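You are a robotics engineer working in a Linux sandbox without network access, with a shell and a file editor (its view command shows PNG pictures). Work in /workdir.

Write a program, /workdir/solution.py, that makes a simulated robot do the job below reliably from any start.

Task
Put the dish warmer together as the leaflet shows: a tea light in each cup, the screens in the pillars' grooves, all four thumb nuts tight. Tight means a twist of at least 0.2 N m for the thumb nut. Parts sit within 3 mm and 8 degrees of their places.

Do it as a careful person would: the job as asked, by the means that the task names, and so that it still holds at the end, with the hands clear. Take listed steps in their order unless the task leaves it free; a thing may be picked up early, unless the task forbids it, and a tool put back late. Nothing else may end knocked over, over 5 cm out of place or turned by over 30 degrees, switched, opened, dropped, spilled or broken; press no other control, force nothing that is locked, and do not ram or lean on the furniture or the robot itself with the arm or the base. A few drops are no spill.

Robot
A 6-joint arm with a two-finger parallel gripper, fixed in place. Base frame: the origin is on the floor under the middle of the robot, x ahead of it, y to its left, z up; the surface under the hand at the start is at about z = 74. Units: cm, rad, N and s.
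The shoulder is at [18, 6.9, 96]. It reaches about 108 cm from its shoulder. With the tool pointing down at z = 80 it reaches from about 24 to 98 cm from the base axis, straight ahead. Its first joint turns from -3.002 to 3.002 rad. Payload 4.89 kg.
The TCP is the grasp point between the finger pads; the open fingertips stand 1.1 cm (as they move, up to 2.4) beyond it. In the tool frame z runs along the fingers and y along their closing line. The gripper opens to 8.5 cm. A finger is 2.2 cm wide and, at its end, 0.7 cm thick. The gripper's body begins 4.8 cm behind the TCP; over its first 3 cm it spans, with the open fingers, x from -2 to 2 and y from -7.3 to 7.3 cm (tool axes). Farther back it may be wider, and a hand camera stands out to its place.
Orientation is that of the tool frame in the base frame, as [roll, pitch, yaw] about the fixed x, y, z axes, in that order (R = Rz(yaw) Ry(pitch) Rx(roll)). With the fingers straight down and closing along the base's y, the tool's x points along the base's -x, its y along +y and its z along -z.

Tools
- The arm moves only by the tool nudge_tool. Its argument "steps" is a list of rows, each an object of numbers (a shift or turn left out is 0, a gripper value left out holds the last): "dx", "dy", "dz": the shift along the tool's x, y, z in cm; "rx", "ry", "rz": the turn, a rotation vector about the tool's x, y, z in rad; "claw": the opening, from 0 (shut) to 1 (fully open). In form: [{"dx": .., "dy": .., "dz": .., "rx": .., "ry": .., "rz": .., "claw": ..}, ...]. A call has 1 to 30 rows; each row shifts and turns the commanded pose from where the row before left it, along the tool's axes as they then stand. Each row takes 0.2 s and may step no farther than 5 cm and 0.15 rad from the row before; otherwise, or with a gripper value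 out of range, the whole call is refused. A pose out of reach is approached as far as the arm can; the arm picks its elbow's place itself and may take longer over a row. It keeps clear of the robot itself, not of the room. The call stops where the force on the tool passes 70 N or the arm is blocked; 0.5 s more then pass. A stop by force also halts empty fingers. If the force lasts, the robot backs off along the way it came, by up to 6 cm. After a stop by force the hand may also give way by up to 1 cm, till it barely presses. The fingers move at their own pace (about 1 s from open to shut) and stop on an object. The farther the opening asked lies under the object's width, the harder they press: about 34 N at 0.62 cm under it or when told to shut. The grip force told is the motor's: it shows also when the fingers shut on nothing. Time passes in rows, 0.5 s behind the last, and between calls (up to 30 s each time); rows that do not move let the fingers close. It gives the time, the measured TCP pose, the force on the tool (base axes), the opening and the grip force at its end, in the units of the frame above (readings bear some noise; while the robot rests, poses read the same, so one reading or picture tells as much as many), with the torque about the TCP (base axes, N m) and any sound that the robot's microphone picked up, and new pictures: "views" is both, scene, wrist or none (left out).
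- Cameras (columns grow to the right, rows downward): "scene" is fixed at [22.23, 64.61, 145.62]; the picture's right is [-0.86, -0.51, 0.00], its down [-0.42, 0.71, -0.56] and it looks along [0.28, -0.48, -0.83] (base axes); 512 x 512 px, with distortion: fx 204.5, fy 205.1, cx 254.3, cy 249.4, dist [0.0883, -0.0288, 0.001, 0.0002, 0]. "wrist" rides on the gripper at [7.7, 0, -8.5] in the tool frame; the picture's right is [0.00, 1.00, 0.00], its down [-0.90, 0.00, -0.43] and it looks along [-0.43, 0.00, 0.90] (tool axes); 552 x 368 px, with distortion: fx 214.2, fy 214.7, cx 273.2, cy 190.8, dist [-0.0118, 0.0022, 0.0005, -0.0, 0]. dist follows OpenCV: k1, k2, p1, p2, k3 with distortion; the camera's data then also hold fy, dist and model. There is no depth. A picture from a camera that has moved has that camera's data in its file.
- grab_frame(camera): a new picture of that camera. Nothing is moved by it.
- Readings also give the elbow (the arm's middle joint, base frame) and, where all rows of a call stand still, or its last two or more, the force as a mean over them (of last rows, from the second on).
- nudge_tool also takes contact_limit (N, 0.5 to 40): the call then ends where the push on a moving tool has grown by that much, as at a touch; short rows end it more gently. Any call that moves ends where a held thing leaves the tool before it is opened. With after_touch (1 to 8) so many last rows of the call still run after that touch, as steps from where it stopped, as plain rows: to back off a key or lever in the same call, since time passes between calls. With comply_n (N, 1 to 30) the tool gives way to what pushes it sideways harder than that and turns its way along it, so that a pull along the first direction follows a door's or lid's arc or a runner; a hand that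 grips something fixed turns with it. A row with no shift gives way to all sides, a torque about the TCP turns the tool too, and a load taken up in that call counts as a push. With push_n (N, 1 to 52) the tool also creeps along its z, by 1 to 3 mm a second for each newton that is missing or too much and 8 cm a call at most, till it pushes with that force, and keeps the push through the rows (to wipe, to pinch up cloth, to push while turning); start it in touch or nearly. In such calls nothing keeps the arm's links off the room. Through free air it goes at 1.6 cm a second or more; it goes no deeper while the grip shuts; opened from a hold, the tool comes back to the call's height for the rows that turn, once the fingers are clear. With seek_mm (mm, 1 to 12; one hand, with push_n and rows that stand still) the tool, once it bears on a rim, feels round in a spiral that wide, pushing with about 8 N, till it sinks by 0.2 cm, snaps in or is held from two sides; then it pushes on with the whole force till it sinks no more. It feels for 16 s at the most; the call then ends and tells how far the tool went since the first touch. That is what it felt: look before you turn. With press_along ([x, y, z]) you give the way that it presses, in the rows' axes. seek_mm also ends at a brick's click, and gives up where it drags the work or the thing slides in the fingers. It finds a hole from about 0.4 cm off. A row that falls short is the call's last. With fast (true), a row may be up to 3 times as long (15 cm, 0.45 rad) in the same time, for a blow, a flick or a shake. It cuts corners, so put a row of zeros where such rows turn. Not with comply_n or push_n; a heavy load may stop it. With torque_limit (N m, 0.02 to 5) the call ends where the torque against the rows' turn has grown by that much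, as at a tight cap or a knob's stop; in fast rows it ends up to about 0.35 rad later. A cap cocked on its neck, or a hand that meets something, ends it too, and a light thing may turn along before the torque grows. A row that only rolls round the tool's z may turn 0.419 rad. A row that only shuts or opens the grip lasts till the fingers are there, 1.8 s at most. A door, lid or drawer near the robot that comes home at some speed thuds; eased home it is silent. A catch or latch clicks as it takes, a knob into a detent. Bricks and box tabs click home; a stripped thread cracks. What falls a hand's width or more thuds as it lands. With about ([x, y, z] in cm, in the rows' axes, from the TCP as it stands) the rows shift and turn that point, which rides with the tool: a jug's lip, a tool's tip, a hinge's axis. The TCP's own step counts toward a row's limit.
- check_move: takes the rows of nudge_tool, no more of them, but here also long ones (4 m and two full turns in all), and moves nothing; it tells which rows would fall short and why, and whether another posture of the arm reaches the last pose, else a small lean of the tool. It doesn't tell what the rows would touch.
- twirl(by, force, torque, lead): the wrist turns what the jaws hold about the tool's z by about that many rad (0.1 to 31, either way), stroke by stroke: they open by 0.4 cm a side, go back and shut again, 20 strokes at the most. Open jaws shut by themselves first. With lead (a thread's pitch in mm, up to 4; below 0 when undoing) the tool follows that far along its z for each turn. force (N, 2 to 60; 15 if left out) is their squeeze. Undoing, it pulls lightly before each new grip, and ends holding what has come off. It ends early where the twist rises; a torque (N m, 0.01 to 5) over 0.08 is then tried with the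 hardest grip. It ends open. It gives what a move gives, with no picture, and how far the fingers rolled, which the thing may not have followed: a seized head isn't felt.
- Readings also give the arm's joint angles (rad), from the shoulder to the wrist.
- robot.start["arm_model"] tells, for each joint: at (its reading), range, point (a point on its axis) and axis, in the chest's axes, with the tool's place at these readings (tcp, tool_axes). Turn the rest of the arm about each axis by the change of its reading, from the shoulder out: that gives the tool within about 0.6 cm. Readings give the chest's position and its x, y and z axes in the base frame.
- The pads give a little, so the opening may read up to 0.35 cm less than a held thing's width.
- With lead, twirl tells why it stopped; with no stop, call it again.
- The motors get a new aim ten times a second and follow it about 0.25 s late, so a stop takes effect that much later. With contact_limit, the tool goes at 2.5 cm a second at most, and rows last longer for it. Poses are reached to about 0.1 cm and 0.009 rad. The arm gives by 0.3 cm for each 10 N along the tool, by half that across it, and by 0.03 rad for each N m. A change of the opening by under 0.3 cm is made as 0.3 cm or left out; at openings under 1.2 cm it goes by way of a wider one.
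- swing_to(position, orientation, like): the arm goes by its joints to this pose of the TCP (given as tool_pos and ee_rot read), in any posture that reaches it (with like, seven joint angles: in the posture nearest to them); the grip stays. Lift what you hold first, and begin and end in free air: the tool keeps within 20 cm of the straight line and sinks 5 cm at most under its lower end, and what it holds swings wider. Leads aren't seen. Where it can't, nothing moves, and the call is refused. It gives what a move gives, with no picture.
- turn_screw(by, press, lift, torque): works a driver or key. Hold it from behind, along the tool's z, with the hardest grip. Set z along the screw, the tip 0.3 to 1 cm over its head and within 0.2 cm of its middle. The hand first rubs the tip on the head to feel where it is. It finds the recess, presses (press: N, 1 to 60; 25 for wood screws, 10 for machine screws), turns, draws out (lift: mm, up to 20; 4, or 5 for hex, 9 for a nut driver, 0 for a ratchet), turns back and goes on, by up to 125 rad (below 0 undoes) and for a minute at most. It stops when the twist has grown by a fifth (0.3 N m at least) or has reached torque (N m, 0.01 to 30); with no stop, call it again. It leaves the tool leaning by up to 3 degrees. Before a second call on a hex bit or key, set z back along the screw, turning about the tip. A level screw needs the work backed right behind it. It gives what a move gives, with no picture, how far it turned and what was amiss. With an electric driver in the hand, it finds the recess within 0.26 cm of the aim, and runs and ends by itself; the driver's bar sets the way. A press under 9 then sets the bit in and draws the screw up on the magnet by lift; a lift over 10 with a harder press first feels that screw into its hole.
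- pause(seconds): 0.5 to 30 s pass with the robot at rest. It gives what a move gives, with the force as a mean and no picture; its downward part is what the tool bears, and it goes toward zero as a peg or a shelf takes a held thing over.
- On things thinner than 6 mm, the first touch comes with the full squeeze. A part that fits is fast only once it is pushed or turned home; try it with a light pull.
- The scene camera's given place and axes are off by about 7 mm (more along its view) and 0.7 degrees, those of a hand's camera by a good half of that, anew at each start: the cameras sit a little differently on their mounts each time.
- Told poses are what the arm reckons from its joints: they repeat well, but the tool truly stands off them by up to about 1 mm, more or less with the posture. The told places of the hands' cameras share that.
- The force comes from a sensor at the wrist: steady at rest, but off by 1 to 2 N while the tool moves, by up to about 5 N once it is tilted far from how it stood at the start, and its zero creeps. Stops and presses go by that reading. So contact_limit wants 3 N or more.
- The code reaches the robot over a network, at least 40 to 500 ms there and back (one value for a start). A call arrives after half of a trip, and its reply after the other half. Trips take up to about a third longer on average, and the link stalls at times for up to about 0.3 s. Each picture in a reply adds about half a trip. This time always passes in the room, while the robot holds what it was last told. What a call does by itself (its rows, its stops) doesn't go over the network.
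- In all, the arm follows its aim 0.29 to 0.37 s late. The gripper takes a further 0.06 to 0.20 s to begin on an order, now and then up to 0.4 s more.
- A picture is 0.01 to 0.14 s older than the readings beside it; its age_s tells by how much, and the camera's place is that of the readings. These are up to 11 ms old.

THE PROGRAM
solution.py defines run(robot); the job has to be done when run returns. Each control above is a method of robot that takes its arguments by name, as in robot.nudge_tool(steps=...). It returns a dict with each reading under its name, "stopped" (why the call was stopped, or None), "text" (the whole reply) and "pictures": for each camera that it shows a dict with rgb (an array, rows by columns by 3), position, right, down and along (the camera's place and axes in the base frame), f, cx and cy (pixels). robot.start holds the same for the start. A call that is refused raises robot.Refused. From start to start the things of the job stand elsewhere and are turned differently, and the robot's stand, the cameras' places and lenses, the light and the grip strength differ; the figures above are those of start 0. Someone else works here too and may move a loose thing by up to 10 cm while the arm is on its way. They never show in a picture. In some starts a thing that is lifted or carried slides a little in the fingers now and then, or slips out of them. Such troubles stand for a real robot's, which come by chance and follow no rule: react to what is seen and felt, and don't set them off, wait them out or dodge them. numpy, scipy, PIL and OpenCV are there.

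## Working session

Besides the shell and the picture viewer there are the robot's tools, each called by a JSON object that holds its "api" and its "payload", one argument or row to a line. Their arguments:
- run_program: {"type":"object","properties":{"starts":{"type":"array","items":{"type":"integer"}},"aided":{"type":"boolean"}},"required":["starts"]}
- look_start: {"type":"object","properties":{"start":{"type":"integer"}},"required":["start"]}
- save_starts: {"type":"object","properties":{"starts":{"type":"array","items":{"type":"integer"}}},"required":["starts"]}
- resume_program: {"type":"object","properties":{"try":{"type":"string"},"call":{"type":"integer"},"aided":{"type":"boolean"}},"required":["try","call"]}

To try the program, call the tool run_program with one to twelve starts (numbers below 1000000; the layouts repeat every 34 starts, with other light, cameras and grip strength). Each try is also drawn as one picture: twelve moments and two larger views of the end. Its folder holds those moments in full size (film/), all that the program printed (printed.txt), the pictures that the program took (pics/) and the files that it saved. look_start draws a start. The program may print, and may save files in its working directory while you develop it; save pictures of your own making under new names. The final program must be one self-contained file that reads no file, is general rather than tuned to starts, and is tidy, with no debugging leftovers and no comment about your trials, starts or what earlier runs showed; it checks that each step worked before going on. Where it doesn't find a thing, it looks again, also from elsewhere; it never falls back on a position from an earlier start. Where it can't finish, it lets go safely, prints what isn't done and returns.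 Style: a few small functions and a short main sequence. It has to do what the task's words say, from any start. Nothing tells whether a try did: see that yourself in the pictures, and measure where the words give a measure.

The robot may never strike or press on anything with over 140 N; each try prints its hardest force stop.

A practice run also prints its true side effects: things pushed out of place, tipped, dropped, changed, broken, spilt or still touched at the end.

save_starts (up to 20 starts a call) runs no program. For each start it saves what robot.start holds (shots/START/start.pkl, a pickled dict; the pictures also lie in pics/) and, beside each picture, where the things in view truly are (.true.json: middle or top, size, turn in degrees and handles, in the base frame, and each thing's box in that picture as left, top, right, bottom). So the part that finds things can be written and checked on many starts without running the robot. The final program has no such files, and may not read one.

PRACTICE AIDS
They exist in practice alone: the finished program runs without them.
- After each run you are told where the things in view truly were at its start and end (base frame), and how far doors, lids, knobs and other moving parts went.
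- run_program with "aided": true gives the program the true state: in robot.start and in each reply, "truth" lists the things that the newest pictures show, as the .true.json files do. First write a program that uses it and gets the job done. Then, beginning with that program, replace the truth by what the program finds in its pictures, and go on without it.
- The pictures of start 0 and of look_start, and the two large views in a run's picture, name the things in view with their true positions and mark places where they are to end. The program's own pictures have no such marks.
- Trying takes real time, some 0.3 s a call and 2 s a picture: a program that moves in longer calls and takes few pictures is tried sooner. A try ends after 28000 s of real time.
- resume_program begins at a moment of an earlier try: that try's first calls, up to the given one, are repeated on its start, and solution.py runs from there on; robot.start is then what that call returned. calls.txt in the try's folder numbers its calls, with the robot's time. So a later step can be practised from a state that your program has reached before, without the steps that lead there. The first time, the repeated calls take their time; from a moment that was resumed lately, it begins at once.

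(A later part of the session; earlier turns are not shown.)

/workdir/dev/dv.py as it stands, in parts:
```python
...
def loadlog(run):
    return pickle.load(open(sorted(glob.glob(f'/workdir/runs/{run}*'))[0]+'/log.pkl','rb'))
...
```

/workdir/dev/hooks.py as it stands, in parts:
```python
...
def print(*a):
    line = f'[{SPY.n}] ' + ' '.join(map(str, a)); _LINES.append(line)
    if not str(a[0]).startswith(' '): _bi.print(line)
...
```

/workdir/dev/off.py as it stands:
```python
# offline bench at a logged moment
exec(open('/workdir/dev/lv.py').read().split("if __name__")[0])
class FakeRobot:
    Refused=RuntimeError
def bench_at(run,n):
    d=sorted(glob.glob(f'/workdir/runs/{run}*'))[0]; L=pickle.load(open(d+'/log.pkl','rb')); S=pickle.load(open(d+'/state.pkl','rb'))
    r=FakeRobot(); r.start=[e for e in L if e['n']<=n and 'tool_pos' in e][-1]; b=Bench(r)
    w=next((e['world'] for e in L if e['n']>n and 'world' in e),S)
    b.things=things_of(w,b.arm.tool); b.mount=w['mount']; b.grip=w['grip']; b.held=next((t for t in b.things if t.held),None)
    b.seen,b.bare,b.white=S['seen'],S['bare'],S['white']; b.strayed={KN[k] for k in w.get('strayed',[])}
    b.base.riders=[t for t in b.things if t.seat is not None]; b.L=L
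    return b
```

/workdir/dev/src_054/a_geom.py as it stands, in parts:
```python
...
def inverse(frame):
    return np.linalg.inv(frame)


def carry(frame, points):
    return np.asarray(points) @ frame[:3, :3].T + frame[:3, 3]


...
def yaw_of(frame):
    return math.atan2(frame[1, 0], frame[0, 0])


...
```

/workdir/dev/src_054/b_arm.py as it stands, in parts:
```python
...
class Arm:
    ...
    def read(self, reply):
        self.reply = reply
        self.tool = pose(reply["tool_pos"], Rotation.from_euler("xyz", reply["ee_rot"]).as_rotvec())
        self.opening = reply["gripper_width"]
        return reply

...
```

```bash
cd /workdir; grep -E "seat pillar" runs/057_start77/lines.txt; grep -E "aim|lower screen 5.5|lower screen -0.5|Trouble|seat screen" runs/057_start77/lines.txt | sed 's/array//g; s/  */ /g' | awk -F'[][]' '$2>368' | cut -c1-150; python - <<'E'
exec(open('/workdir/dev/off.py').read())
L=loadlog('057_start77')
for n in (202,321,440,500):
    e=next(e for e in L if e['n']>=n and e.get('truth') and 'world' in e)
    B=[t for t in e['truth'] if t['name']=='warmer base'][0]; bp=[p for k,p,s,h in e['world']['things'] if k=='base'][0]
    print(e['n'],'base true in believed',carry(inverse(bp),B['centre']).round(2),B['yaw'],math.degrees(yaw_of(bp)))
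    for t in e['truth']:
        if t['name'] in('grooved pillar','wind screen'): print('   ',t['name'],carry(inverse(bp),t['centre']).round(2),t['yaw'],t['tilt'],t['size'] if 'size' in t else '')
    print('   believed',[ (carry(s,(0.35,0,0))[:2].round(2),round(yaw_of(s),3)) for k,p,s,h in e['world']['things'] if k=='pillar'])
print(t)
E
```

```text
[133]   seat pillar True [ 0.02 -0.29 -0.02] [-0.05  -0.01   0.006] 0.65
[149]   seat pillar True [-0.07 -0.05  0.01] [-0.001  0.017  0.017] 0.76
[166]   seat pillar True [-0.11 -0.07 -0.05] [-0.004  0.023  0.016] 0.81
[182]   seat pillar True [ 0.06 -0.05 -0.03] [-0.    -0.004  0.005] 0.72
[375] aim [-0.06 -5.51] 0.0031 now [-0.13 -5.5 ] 0.0023 truth [([-0.14, -5.5 , 10.3 ])]
[376] lower screen 5.5 -> 6.13 True [0.0, -0.8, -1.0] [0.1, -0.01, 0.02]
[383] aim [ 0.18 -5.43] 0.0031 now [ 0.15 -5.42] 0.0022 truth [([ 0.14, -5.5 , 10.3 ])]
[384] lower screen 5.5 -> 5.63 True [-0.1, -0.6, 0.6] [0.07, -0.05, 0.05]
[395] aim [ 0.18 -5.51] -0.0029 now [ 0.17 -5.55] -0.0046 truth [([ 0.21, -5.57, 10.3 ])]
[396] lower screen 5.5 -> 6.14 True [0.1, -0.9, -0.9] [0.13, 0.0, 0.01]
[405] aim [ 0.18 -5.51] 0.0091 now [ 0.17 -5.54] 0.0057 truth [([ 0.07, -5.57, 10.3 ])]
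[406] lower screen 5.5 -> 5.93 True [0.0, -0.8, 0.0] [0.12, -0.01, 0.02]
[415] aim [ 0.18 -5.59] 0.0031 now [ 0.17 -5.57] 0.0035 truth [([ 0.14, -5.64, 10.3 ])]
[416] lower screen 5.5 -> 5.61 False [-0.8, -1.5, 3.3] [0.35, -0.2, 0.02]
[420] Trouble: the screen does not go into its grooves.
[462] aim [ 0.06 -5.51] 0.0031 now [ 0.08 -5.49] 0.0019 truth [([ 1.00e-02, -5.51e+00, 1.03e+01])]
[463] lower screen 5.5 -> 6.03 True [-0.3, -0.8, -0.3] [0.11, -0.05, 0.0]
[470] aim [ 0.18 -5.51] 0.0031 now [ 0.15 -5.47] 0.0031 truth [([ 0.22, -5.44, 10.3 ])]
[471] lower screen 5.5 -> 5.75 True [-0.2, -0.8, 0.9] [0.13, -0.05, 0.01]
[478] aim [ 0.06 -5.43] 0.0031 now [ 0.06 -5.48] 0.0015 truth [([ 1.00e-02, -5.51e+00, 1.03e+01])]
[479] lower screen 5.5 -> 5.95 True [0.0, -0.5, 0.3] [0.07, 0.0, 0.0]
[488] aim [ 0.06 -5.51] -0.0029 now [ 0.05 -5.48] -0.0058 truth [([ 1.00e-02, -5.51e+00, 1.03e+01])]
[489] lower screen 5.5 -> 5.68 False [-0.1, -1.3, 3.2] [0.28, -0.13, 0.04]
[496] aim [ 0.06 -5.51] 0.0091 now [ 0.08 -5.49] 0.0067 truth [([ 1.00e-02, -5.51e+00, 1.03e+01])]
[497] lower screen 5.5 -> 5.62 False [-0.7, -1.1, 3.2] [0.29, -0.2, 0.03]
[504] aim [ 0.06 -5.59] 0.0031 now [ 0.04 -5.63] 0.0043 truth [([ 1.00e-02, -5.65e+00, 1.03e+01])]
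[505] lower screen 5.5 -> 6.08 True [-0.3, -0.5, -0.3] [0.08, -0.03, 0.01]
[512] aim [-0.06 -5.51] 0.0031 now [-0.02 -5.49] 0.0032 truth [([-0.06, -5.58, 10.3 ])]
[513] lower screen 5.5 -> 5.54 False [0.0, -0.7, 0.6] [0.1, -0.02, 0.0]
[514] lower screen -0.5 -> 0.02 True [0.1, -0.9, 1.8] [0.14, -0.02, 0.01]
[517] seat screen True [-0. 0.06 0. ] [ 0. 0. -0.001] 0.81
[533] aim [-0.04 5.51] 0.0045 now [0.01 5.49] 0.0027 truth [([-0.05, 5.47, 10.3 ])]
[534] lower screen 5.5 -> 5.5 False [-0.3, -0.4, 0.4] [0.08, -0.02, 0.02]
[535] lower screen -0.5 -> -0.03 True [0.2, -0.3, 1.3] [0.07, -0.04, 0.01]
[538] seat screen True [-0. 0.1 0. ] [ 0. 0. -0.001] 0.92
202 base true in believed [-0.09  0.09  4.5 ] -135.0 44.90122070372159
    grooved pillar [-11.18  -5.52   4.3 ] 45.0 0 [2.7, 2.0, 6.2]
    grooved pillar [11.02 -5.48  4.3 ] -135.0 0 [2.7, 2.0, 6.2]
    grooved pillar [-11.2    5.51   4.3 ] 45.0 0 [2.7, 2.0, 6.2]
    grooved pillar [11.07  5.48  4.3 ] -135.0 0 [2.7, 2.0, 6.2]
    wind screen [23.89 -1.92  2.9 ] -45.0 0 [20.8, 0.3, 4.6]
    wind screen [ 0.06 -5.43 10.3 ] 45.0 0 [20.8, 0.3, 4.6]
   believed [(array([11.13,  5.56]), -3.136), (array([11.21, -5.46]), -3.124), (array([-11.21,   5.45]), 0.016), (array([-11.09,  -5.54]), 0.005)]
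321 base true in believed [-0.08  0.09  4.5 ] -135.0 44.928046496831755
    grooved pillar [-11.17  -5.51   4.3 ] 44.0 0 [2.7, 2.0, 6.2]
    grooved pillar [11.03 -5.49  4.3 ] -135.0 0 [2.7, 2.0, 6.2]
    grooved pillar [-11.19   5.52   4.3 ] 45.0 0 [2.7, 2.0, 6.2]
    grooved pillar [11.09  5.47  4.3 ] -135.0 0 [2.7, 2.0, 6.2]
    wind screen [23.9  -1.93  2.9 ] -45.0 0 [20.8, 0.3, 4.6]
    wind screen [ 0.07 -5.57 10.3 ] 45.0 0 [20.8, 0.3, 4.6]
   believed [(array([11.13,  5.56]), -3.136), (array([11.21, -5.46]), -3.124), (array([-11.21,   5.45]), 0.016), (array([-11.09,  -5.54]), 0.005)]
440 base true in believed [-0.04  0.11  4.5 ] -135.0 44.85021348938402
    grooved pillar [-11.12  -5.5    4.3 ] 45.0 0 [2.7, 2.0, 6.2]
    grooved pillar [11.08 -5.44  4.3 ] -132.0 0 [2.7, 2.0, 6.2]
    grooved pillar [-11.15   5.53   4.3 ] 45.0 0 [2.7, 2.0, 6.2]
    grooved pillar [11.12  5.52  4.3 ] -135.0 0 [2.7, 2.0, 6.2]
    wind screen [23.94 -1.87  2.9 ] -45.0 0 [20.8, 0.3, 4.6]
    wind screen [ 5.05 -0.01 17.3 ] 45.0 0 [20.8, 0.3, 4.6]
   believed [(array([11.13,  5.56]), -3.136), (array([11.21, -5.46]), -3.124), (array([-11.21,   5.45]), 0.016), (array([-11.09,  -5.54]), 0.005)]
501 base true in believed [-0.07  0.08  4.5 ] -135.0 44.90191003201821
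    grooved pillar [-11.16  -5.53   4.3 ] 46.0 0 [2.7, 2.0, 6.2]
    grooved pillar [11.04 -5.49  4.3 ] -132.0 0 [2.7, 2.0, 6.2]
    grooved pillar [-11.18   5.5    4.3 ] 45.0 0 [2.7, 2.0, 6.2]
    grooved pillar [11.09  5.47  4.3 ] -135.0 0 [2.7, 2.0, 6.2]
    wind screen [23.9  -1.93  2.9 ] -45.0 0 [20.8, 0.3, 4.6]
    wind screen [ 0.08 -3.74 10.5 ] 45.0 1 [20.8, 0.3, 4.6]
   believed [(array([11.13,  5.56]), -3.136), (array([11.21, -5.46]), -3.124), (array([-11.21,   5.45]), 0.016), (array([-11.09,  -5.54]), 0.005)]
{'name': 'thumb nut', 'centre': [53.1, -65.0, 74.7], 'size': [2.7, 2.7, 1.5], 'yaw': 36.0, 'tilt': 0, 'foot_top_z': [74.0, 75.5]}
```

```bash
cd /workdir && ls dev dev/src && wc -l dev/src/*.py && cat dev/src/h_job.py
```

```text
dev:
build.sh
c1.py
chaos.py
chaos_screen.py
cl.py
dv.py
ed.py
exp1.py
exp2.py
exp3.py
exp4.py
exp5.py
exp6.py
exp7.py
exp8.py
exp_part.py
exp_screen.py
exp_shove.py
hooks.py
k1.py
k10.py
k11.py
k12.py
k13.py
k14.py
k15.py
k16.py
k17.py
k18.py
k19.py
k2.py
k20.py
k21.py
k22.py
k23.py
k24.py
k25.py
k26.py
k27.py
k28.py
k29.py
k3.py
k30.py
k31.py
k32.py
k33.py
k34.py
k35.py
k36.py
k4.py
k5.py
k6.py
k7.py
k8.py
k9.py
layouts.py
lib0.py
logm.py
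lv.py
m0.npy
m1.npy
m1.py
m2.py
m3.py
m4.py
m5.py
m6.py
m7.py
m8.py
mkres.py
mont.py
mount_start0.npy
mount_start1.npy
mount_start13.npy
mount_start14.npy
mount_start2.npy
mount_start24.npy
mount_start5.npy
mount_start8.npy
off.py
out
pv.py
q.py
q2.py
res_screen.py
room.py
rs.sh
sheet.py
slides.py
src
src_021
src_025
src_026
src_027
src_028
src_032
src_041
src_042
src_045
src_046
src_052
src_054
st.py
t1.py
t2.py
t3.py
t_alias.py
t_alias2.py
t_drag.py
t_drag2.py
t_end.py
t_free.py
t_mock.py
t_slide.py
t_tries.py
truth.py
vis0.py

dev/src:
a_geom.py
b_arm.py
c_parts.py
d_view.py
e_find.py
f_bench.py
g_hand.py
h_job.py
   82 dev/src/a_geom.py
  162 dev/src/b_arm.py
  215 dev/src/c_parts.py
  153 dev/src/d_view.py
  133 dev/src/e_find.py
  313 dev/src/f_bench.py
  463 dev/src/g_hand.py
  374 dev/src/h_job.py
 1895 total
# ---------------------------------------------------------------- putting parts on the base

TRIES, MOST_STEPS = 10, 70
ROD_REACH = 89.3


def fit_base(bench, views, span=1.2, turns=(0, -0.04, 0.04)):
    """Finds the base's exact place, and with it that of the parts on it."""
    base, before = bench.base, bench.base.pose
    others = bench.others(base)
    if support(base, views[0], others)[0] < 0.5:
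        sweep(base, views[0], level_shifts(base, views[0], span), turns, others)
    fit(base, views, base.pose, (0.15, 0.15, 0, 0, 0, 0.01), others)
    if max(support(base, view, others)[0] for view in views) < 0.5:
        base.pose = before
        raise Trouble("the base is not where it was seen")


def bring(bench, seat, entry):
    """Carries the held part over its seat, and measures both from there."""
    def hover():
        return raised(bench.base.pose @ seat @ inverse(bench.grip), entry + 2.5)
    bench.arm.move(raised(bench.arm.aim, 3), step=1.5)
    height = CARRY_HEIGHT + 4 + hover()[2, 3] - lowest(hover(), bench.boxes(8))
    views = []
    for tool in (*over(bench, bench.base.middle, yaw_and_lean(hover())[0], height), hover()):
        views.insert(0, bench.travel(tool))
        if bench.held.kind is not SCREEN:
            check_held(bench, views[0])
        fit_base(bench, views)
    bench.arm.dial(hover(), 0.003 if bench.held.kind.large else 0.01)
    return bench.base.pose @ seat


def height_over(bench, goal):
    return (bench.arm.tool @ bench.grip)[2, 3] - goal[2, 3]


def lower(bench, goal, height, touch=None):
    """Shifts the held part to so far over goal, without turning it."""
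    arm = bench.arm
    place = goal[:3, 3] + height * UP - (arm.tool @ bench.grip)[:3, 3] + arm.tool[:3, 3]
    return arm.move(shifted(arm.aim, place - arm.aim[:3, 3]), step=1 if touch else 2, touch=touch)


def nearby(goal, steps):
    """Poses round goal, the nearest first, so many steps off in its x, y and yaw."""
    grid = np.unique(np.array(list(itertools.product(range(-2, 3), repeat=3))) * np.sign(steps), axis=0)
    return [goal @ upright(x, y, 0, yaw) for x, y, yaw in np.array(sorted(grid, key=np.linalg.norm)[:33]) * steps]


def aim_at(bench, place, height):
    if bench.held.kind.large:
        bench.arm.dial(raised(place @ inverse(bench.grip), height), 0.003)
    lower(bench, place, height)


def feel_in(bench, goal, entry, depth, enough=0.27):
    """Tries the part at goal and round it until it sinks by depth, or at least enough, past the height entry."""
    for place in nearby(goal, (0.12, 0.12, 0.007 * bench.held.kind.large)):
        aim_at(bench, place, entry + 0.5)
        if not lower(bench, place, entry - depth, touch=4) or height_over(bench, goal) < entry - enough:
            return place
        lower(bench, place, entry + 0.5)
    raise Trouble(f"the {bench.held.kind.name} does not go into its place")


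def sinks_home(bench, place):
    for force in (5, 8, 12, 12, 12):
        if height_over(bench, place) > 0.1:
            lower(bench, place, -0.5, touch=force)
        if height_over(bench, place) < 0.35:
            return True
    return False


def press_home(bench, place):
    if not sinks_home(bench, place):
        raise Trouble(f"the {bench.held.kind.name} sticks {height_over(bench, place):.1f} cm over its seat")


def put_cup(bench, seat):
    press_home(bench, feel_in(bench, bring(bench, seat, RING_HEIGHT), RING_HEIGHT, RING_HEIGHT))


def put_tea(bench, seat):
    rim_height = 1.5 - CUP_FLOOR
    feel_in(bench, bring(bench, seat, rim_height), rim_height, 0.6)


def put_on_rods(bench, seat):
    entry = ROD_TOP - seat[2, 3]
    press_home(bench, feel_in(bench, bring(bench, seat, entry), entry, 0.8))


def put_pillar(bench, seat):
    """Slides the pillar down its rod; one that is on its rod already is only turned."""
    goal = bench.base.pose @ seat
    if apart(bench.held.pose, goal) < 0.8:
        bench.arm.dial(shifted(goal, (bench.held.pose - goal)[:3, 3]) @ inverse(bench.grip), 0.01)
    else:
        put_on_rods(bench, seat)


def level_screen(bench, goal):
    """Presses the held screen on the plate between cups and pillars, which sets it level in the fingers."""
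    beside = shifted(goal, 1.75 * goal[:3, 1] * np.sign(goal[:3, 1] @ (bench.base.middle - goal[:3, 3])))
    lower(bench, beside, PILLAR_HEIGHT + 2)
    if not lower(bench, beside, -2.2, touch=9) or height_over(bench, goal) > 1.5:
        raise Trouble("the screen does not meet the plate")
    now = bench.arm.tool @ bench.grip
    bench.grip = inverse(bench.arm.tool) @ upright(*now[:2, 3], goal[2, 3], yaw_of(now))
    bench.arm.move(raised(bench.arm.aim, PILLAR_HEIGHT + 0.8), step=2, look=True)
    check_screen(bench, bench.view())


def put_screen(bench, seat):
    """One end alone on a pillar only tilts the screen in the fingers, with a slight push and a twist."""
    goal = bring(bench, seat, PILLAR_HEIGHT)
    level_screen(bench, goal)
    for place in nearby(goal, (0.12, 0.08, 0.006))[:11]:
        aim_at(bench, place, PILLAR_HEIGHT + 0.6)
        idle = bench.arm.load
        blocked = lower(bench, place, PILLAR_HEIGHT - 0.7, touch=4)
        push, twist = np.split(bench.arm.load - idle, 2)
        if not blocked and push[2] + 10 * abs(twist @ goal[:3, 1]) < 2.7 and sinks_home(bench, place):
            return
        lower(bench, place, 2 * PILLAR_HEIGHT + 1.3 - height_over(bench, goal))
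        level_screen(bench, goal)
    raise Trouble("the screen does not go into its grooves")


def put_nut(bench, seat):
    """Screws the nut down; one that is on its rod already is only gripped anew, over the rod's middle.
    Fingers that slip on it before the first twist is reached try a lesser one."""
    entry = ROD_TOP - seat[2, 3]
    if apart(bench.held.pose, bench.base.pose @ seat) < 0.8:
        bench.arm.fingers(bench.arm.opening + RELEASE_BY)
        bench.arm.move(shifted(bench.arm.aim, (bench.base.pose @ seat - bench.arm.tool)[:3, 3] * (1, 1, 0)))
    else:
        goal = feel_in(bench, bring(bench, seat, entry), entry, 1.1, 0.37)
        if height_over(bench, goal) < 0.3:
            raise Trouble("the thumb nut does not meet the thread")
    bench.release()
    for torque in [0.3] * 6 + [0.24] * 4:
        why = bench.arm.read(bench.robot.twirl(by=20, lead=THREAD_PITCH, torque=torque))["stopped"]
        bench.arm.lose_aim()
        if why and "torque asked" in why:
            return
        if why and "nothing" in why:
            break
    raise Trouble("the thumb nut does not screw down tight")


def side_views(bench, thing):
    """Clear poses over the thing, turned well away from the hand's present one."""
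    yaw = yaw_and_lean(bench.arm.tool)[0]
    height = max(thing.floor + 9.8, TABLE + CARRY_HEIGHT + 3) + 6 * thing.kind.large
    tools = [hand_pose((*thing.middle[:2], height) + 2 * heading(yaw + turn), yaw + turn) for turn in (1.3, -1.3, 2.2, -2.2)]
    tools = [tool for tool in tools if clearance(tool, hand_boxes(FULL_OPENING), bench.cloud()) > 1.5]
    return sorted(tools, key=lambda tool: math.dist(carry(tool, (7.7, 0, 0)), bench.base.middle) + abs(posture(tool)[1]))


def sits_right(bench, thing, seat, views):
    """Measures where on the base the part is, and tells whether that is its seat."""
    fit_base(bench, views)
    thing.pose, others = bench.base.pose @ seat, bench.others(thing)
    if thing.kind is SCREEN:
        doubt = (0, 0.1, 0, 0, 0, 0.01)
    else:
        doubt = (0.2, 0.2, 0.2, 0.04, 0.04, 0.1 * (thing.kind.period > 0))
        sweep(thing, views[-1], level_shifts(thing, views[-1], 0.4), (0,), others)
    fit(thing, views, thing.pose, doubt, others)
    off = inverse(bench.base.pose @ seat) @ thing.pose
    return (max(support(thing, view, others)[0] for view in views) > 0.45
            and np.linalg.norm(off[:2, 3]) < 0.3 and abs(off[2, 3]) < 0.3 and np.linalg.norm(turn_of(off)) < 0.09)


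def check_seat(bench, thing, seat):
    """Looks at a part from two sides. If it is in its seat, notes it as a rider of the base and tells so."""
    thing.pose, first = bench.base.pose @ seat, bench.view()
    bench.things = bench.others(thing) + [thing]
    for tool in side_views(bench, thing) + [bench.arm.aim]:
        if sits_right(bench, thing, seat, [first, bench.travel(tool, FULL_OPENING)]):
            found, play = inverse(bench.base.pose) @ thing.pose, 0.06 if thing.kind is PILLAR else 0.2
            thing.seat = upright(*np.clip(found[:2, 3], seat[:2, 3] - play, seat[:2, 3] + play), seat[2, 3], yaw_of(found))
            thing.pose = bench.base.pose @ thing.seat
            bench.base.riders.append(thing)
            return True
    bench.forget(thing)
    return False


def search_plate(bench, kind, seat):
    """Looks for a missing small part on the base, on the plate and at its seat's height, and takes it off."""
    for turn, floor in itertools.product((0, 1.5), {PLATE_TOP, seat[2, 3]}):
        for tool in over(bench, bench.base.middle, azimuth(bench.base.middle) + turn, 24):
            spots = spots_on_base(bench, bench.travel(tool, FULL_OPENING), kind, raised(bench.base.pose, floor)[:3, 3], 14)
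            for thing in filter(None, (look_down_on(bench, spot) for spot in itertools.islice(spots, 2))):
                return lift_off(bench, thing)


def fell_into_seat(bench, kind, seat):
    """Looks for a missing part on the base, and tells whether it is in place. A nut on its rod, or
    a large part that sits amiss, is noted as loose; other parts are taken off."""
    thing = Thing(kind, raised(bench.base.pose @ seat, 0.4 * (kind is NUT)))
    views = (bench.travel(tool, FULL_OPENING) for tool in side_views(bench, thing)[:2])
    shows = any(coloured(thing, view, bench.things) > 0.4 for view in views)
    if shows and kind is not NUT and check_seat(bench, Thing(kind, thing.pose), seat):
        return True
    if kind is SCREEN:
        search_screens(bench)
    elif shows and kind in (NUT, GRATE):
        bench.things.append(thing)
    elif shows:
        lift_off(bench, look_down_on(bench, thing) or thing)
    elif kind is not GRATE:
        search_plate(bench, kind, seat)
    return False


def pick_out(bench, kind):
    """The loose parts of this kind, those on the base and the near ones first; looks for one if none is known."""
    if not bench.loose(kind) and not any(bench.loose(kind) for _ in survey(bench)):
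        bench.mirages = []
        raise Trouble(f"no {kind.name} was found")
    return sorted(bench.loose(kind), key=lambda thing: (bench.base.gap(thing.middle) > 0, not thing.fallen, math.dist(thing.middle, SHOULDER)))


def take_one(bench, kind, goals):
    """Takes a part of this kind, if need be after setting it right or nearer. Returns the goal that the grip suits."""
    for _ in range(10):
        things = pick_out(bench, kind)
        for thing in things[:1 if bench.base.gap(things[0].middle) == 0 else None]:
            if thing not in bench.things:
                continue
            if kind is SCREEN and thing.fallen:
                goal = take_fallen(bench, thing, goals)
            else:
                goal = take(bench, thing, goals, kind.pinches, SCREEN_LEANS if kind is SCREEN else (0,))
            if goal is not None:
                return goal
        thing = pick_out(bench, kind)[0]
        if kind is GRATE:
            drag(bench, thing, 39, lambda place: math.dist(place[:2, 3], SHOULDER[:2]) < 87)
        elif kind is not SCREEN:
            fetch(bench, thing)
        elif thing.fallen:
            if not shove(bench, thing):
                raise Trouble("there is no room for the hand at the fallen screen")
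        elif (goal := take(bench, thing, goals, kind.handles, SCREEN_LEANS)) is not None:
            return goal
    raise Trouble(f"the {kind.name} cannot be gripped")


def pillars_straight(bench):
    """Notes each pillar as loose that has been turned on its rod, and tells whether none has."""
    seated = bench.seated(PILLAR)
    for pillar in seated:
        play = 0.35 if any(screen.gap(pillar.middle) < 2 for screen in bench.seated(SCREEN)) else math.pi
        for tool in over(bench, pillar.middle, azimuth(pillar.middle), 16):
            view, before = bench.travel(tool, FULL_OPENING), pillar.pose
            score = settle(pillar, view, 0.5, np.arange(-play, play, 0.07), bench.others(pillar))[0]
            if score > 0.6 and abs(wrap(yaw_of(pillar.pose) - yaw_of(bench.base.pose) - math.pi * (pillar.seat[0, 3] > 0))) > 0.1:
                bench.base.riders.remove(pillar)
                pillar.seat = None
            else:
                pillar.pose = before
    return bench.seated(PILLAR) == seated


def install(bench, kind, seat, put):
    if bench.missing(kind) and fell_into_seat(bench, kind, seat):
        return
    if kind is GRATE and not bench.troubles and not pillars_straight(bench):
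        return
    seats = [seat @ pose(turn=turn * UP) for turn in np.arange(0, 6.2, kind.period or math.pi / 12)]
    goal, thing = take_one(bench, kind, [bench.base.pose @ seat for seat in seats]), bench.held
    seat = min(seats, key=lambda seat: np.linalg.norm(turn_of(bench.base.pose @ seat @ inverse(goal))))
    put(bench, seat)
    let_go(bench)
    if not check_seat(bench, thing, seat):
        raise Trouble(f"the {kind.name} does not show in its place")


def farthest_rod(base_pose):
    return max(math.dist(carry(base_pose, (*rod, 0))[:2], SHOULDER[:2]) for rod in RODS)


def draw_base_in(bench):
    """Draws the base nearer, so that the hand can stand upright over every rod."""
    drag(bench, bench.base, 7, lambda place: farthest_rod(place) < ROD_REACH - 0.6)
    fit_base(bench, [bench.view()], 2.0)
    if farthest_rod(bench.base.pose) > ROD_REACH:
        raise Trouble("the base has not come near enough")


def seats(bench):
    """Every part's seat on the base and the way to put it there, in the order of the leaflet."""
    for x in RINGS:
        yield CUP, upright(x, 0, PLATE_TOP), put_cup
    for cup in bench.seated(CUP):
        yield TEA, upright(*cup.seat[:2, 3], PLATE_TOP + CUP_FLOOR), put_tea
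    for x, y in RODS:
        yield PILLAR, upright(x, y, PLATE_TOP, math.pi * (x > 0)), put_pillar
    for side in sorted((1, -1), key=lambda side: side * bench.base.pose[:3, 1] @ (SHOULDER - bench.base.middle)):
        one, other = (carry(p.seat, (1.3, 0, 0)) for p in bench.seated(PILLAR) if p.seat[1, 3] * side > 0)
        yield SCREEN, upright(*(one + other) / 2, math.atan((one - other)[1] / (one - other)[0])), put_screen
    yield GRATE, upright(0, 0, PLATE_TOP + PILLAR_HEIGHT), put_on_rods
    for x, y in RODS:
        yield NUT, upright(x, y, PLATE_TOP + PILLAR_HEIGHT + RAIL), put_nut


def next_step(bench):
    if not bench.calibrated:
        return get_bearings,
    for kind, seat, put in seats(bench):
        if all(apart(thing.seat, seat) > 1 for thing in bench.seated(kind)):
            if kind is PILLAR and farthest_rod(bench.base.pose) > ROD_REACH and not bench.seated(PILLAR):
                return draw_base_in,
            return install, kind, seat, put


def free_hand(bench, trouble):
    thing = bench.held
    if thing and "left the tool" in str(trouble):
        if thing.kind is not BASE:
            bench.forget(thing)
        bench.release()
        bench.robot.pause(seconds=3)
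    if bench.held and thing.kind is not BASE:
        if bench.troubles <= TRIES:
            return put_back(bench)
        bench.arm.move(raised(bench.arm.aim, TABLE - thing.floor - 1), step=1, touch=4)
    let_go(bench)


def look_again(bench):
    """Looks from high above at where the hand is, and at the base."""
    look_below(bench)
    if bench.calibrated:
        search_screens(bench)
        for tool in over(bench, bench.base.middle, azimuth(bench.base.middle), 27):
            fit_base(bench, [bench.travel(tool, FULL_OPENING)], 11, np.arange(-0.6, 0.6, 0.04))
        if len(bench.seated(SCREEN)) < SCREEN.count:
            pillars_straight(bench)


def recover(bench, trouble):
    """Frees the hand and looks round, as often as that takes or is allowed."""
    while bench.troubles < TRIES + 2:
        print(f"Trouble: {trouble}.")
        bench.troubles += 1
        try:
            free_hand(bench, trouble)
            return look_again(bench)
        except Exception as error:
            trouble = error


def run(robot):
    bench = Bench(robot)
    for _ in range(MOST_STEPS):
        step = next_step(bench)
        if step is None or bench.troubles >= TRIES:
            break
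        try:
            step[0](bench, *step[1:])
            bench.troubles = 0
        except Exception as trouble:
            recover(bench, trouble)
    seated = [thing.kind for thing in bench.things if thing.seat is not None]
    left = [f"{kind.count - seated.count(kind)} x {kind.name}" for kind in KINDS[1:] if seated.count(kind) < kind.count]
    print("Not in place: " + ", ".join(left) if left else "The dish warmer is put together.")
```

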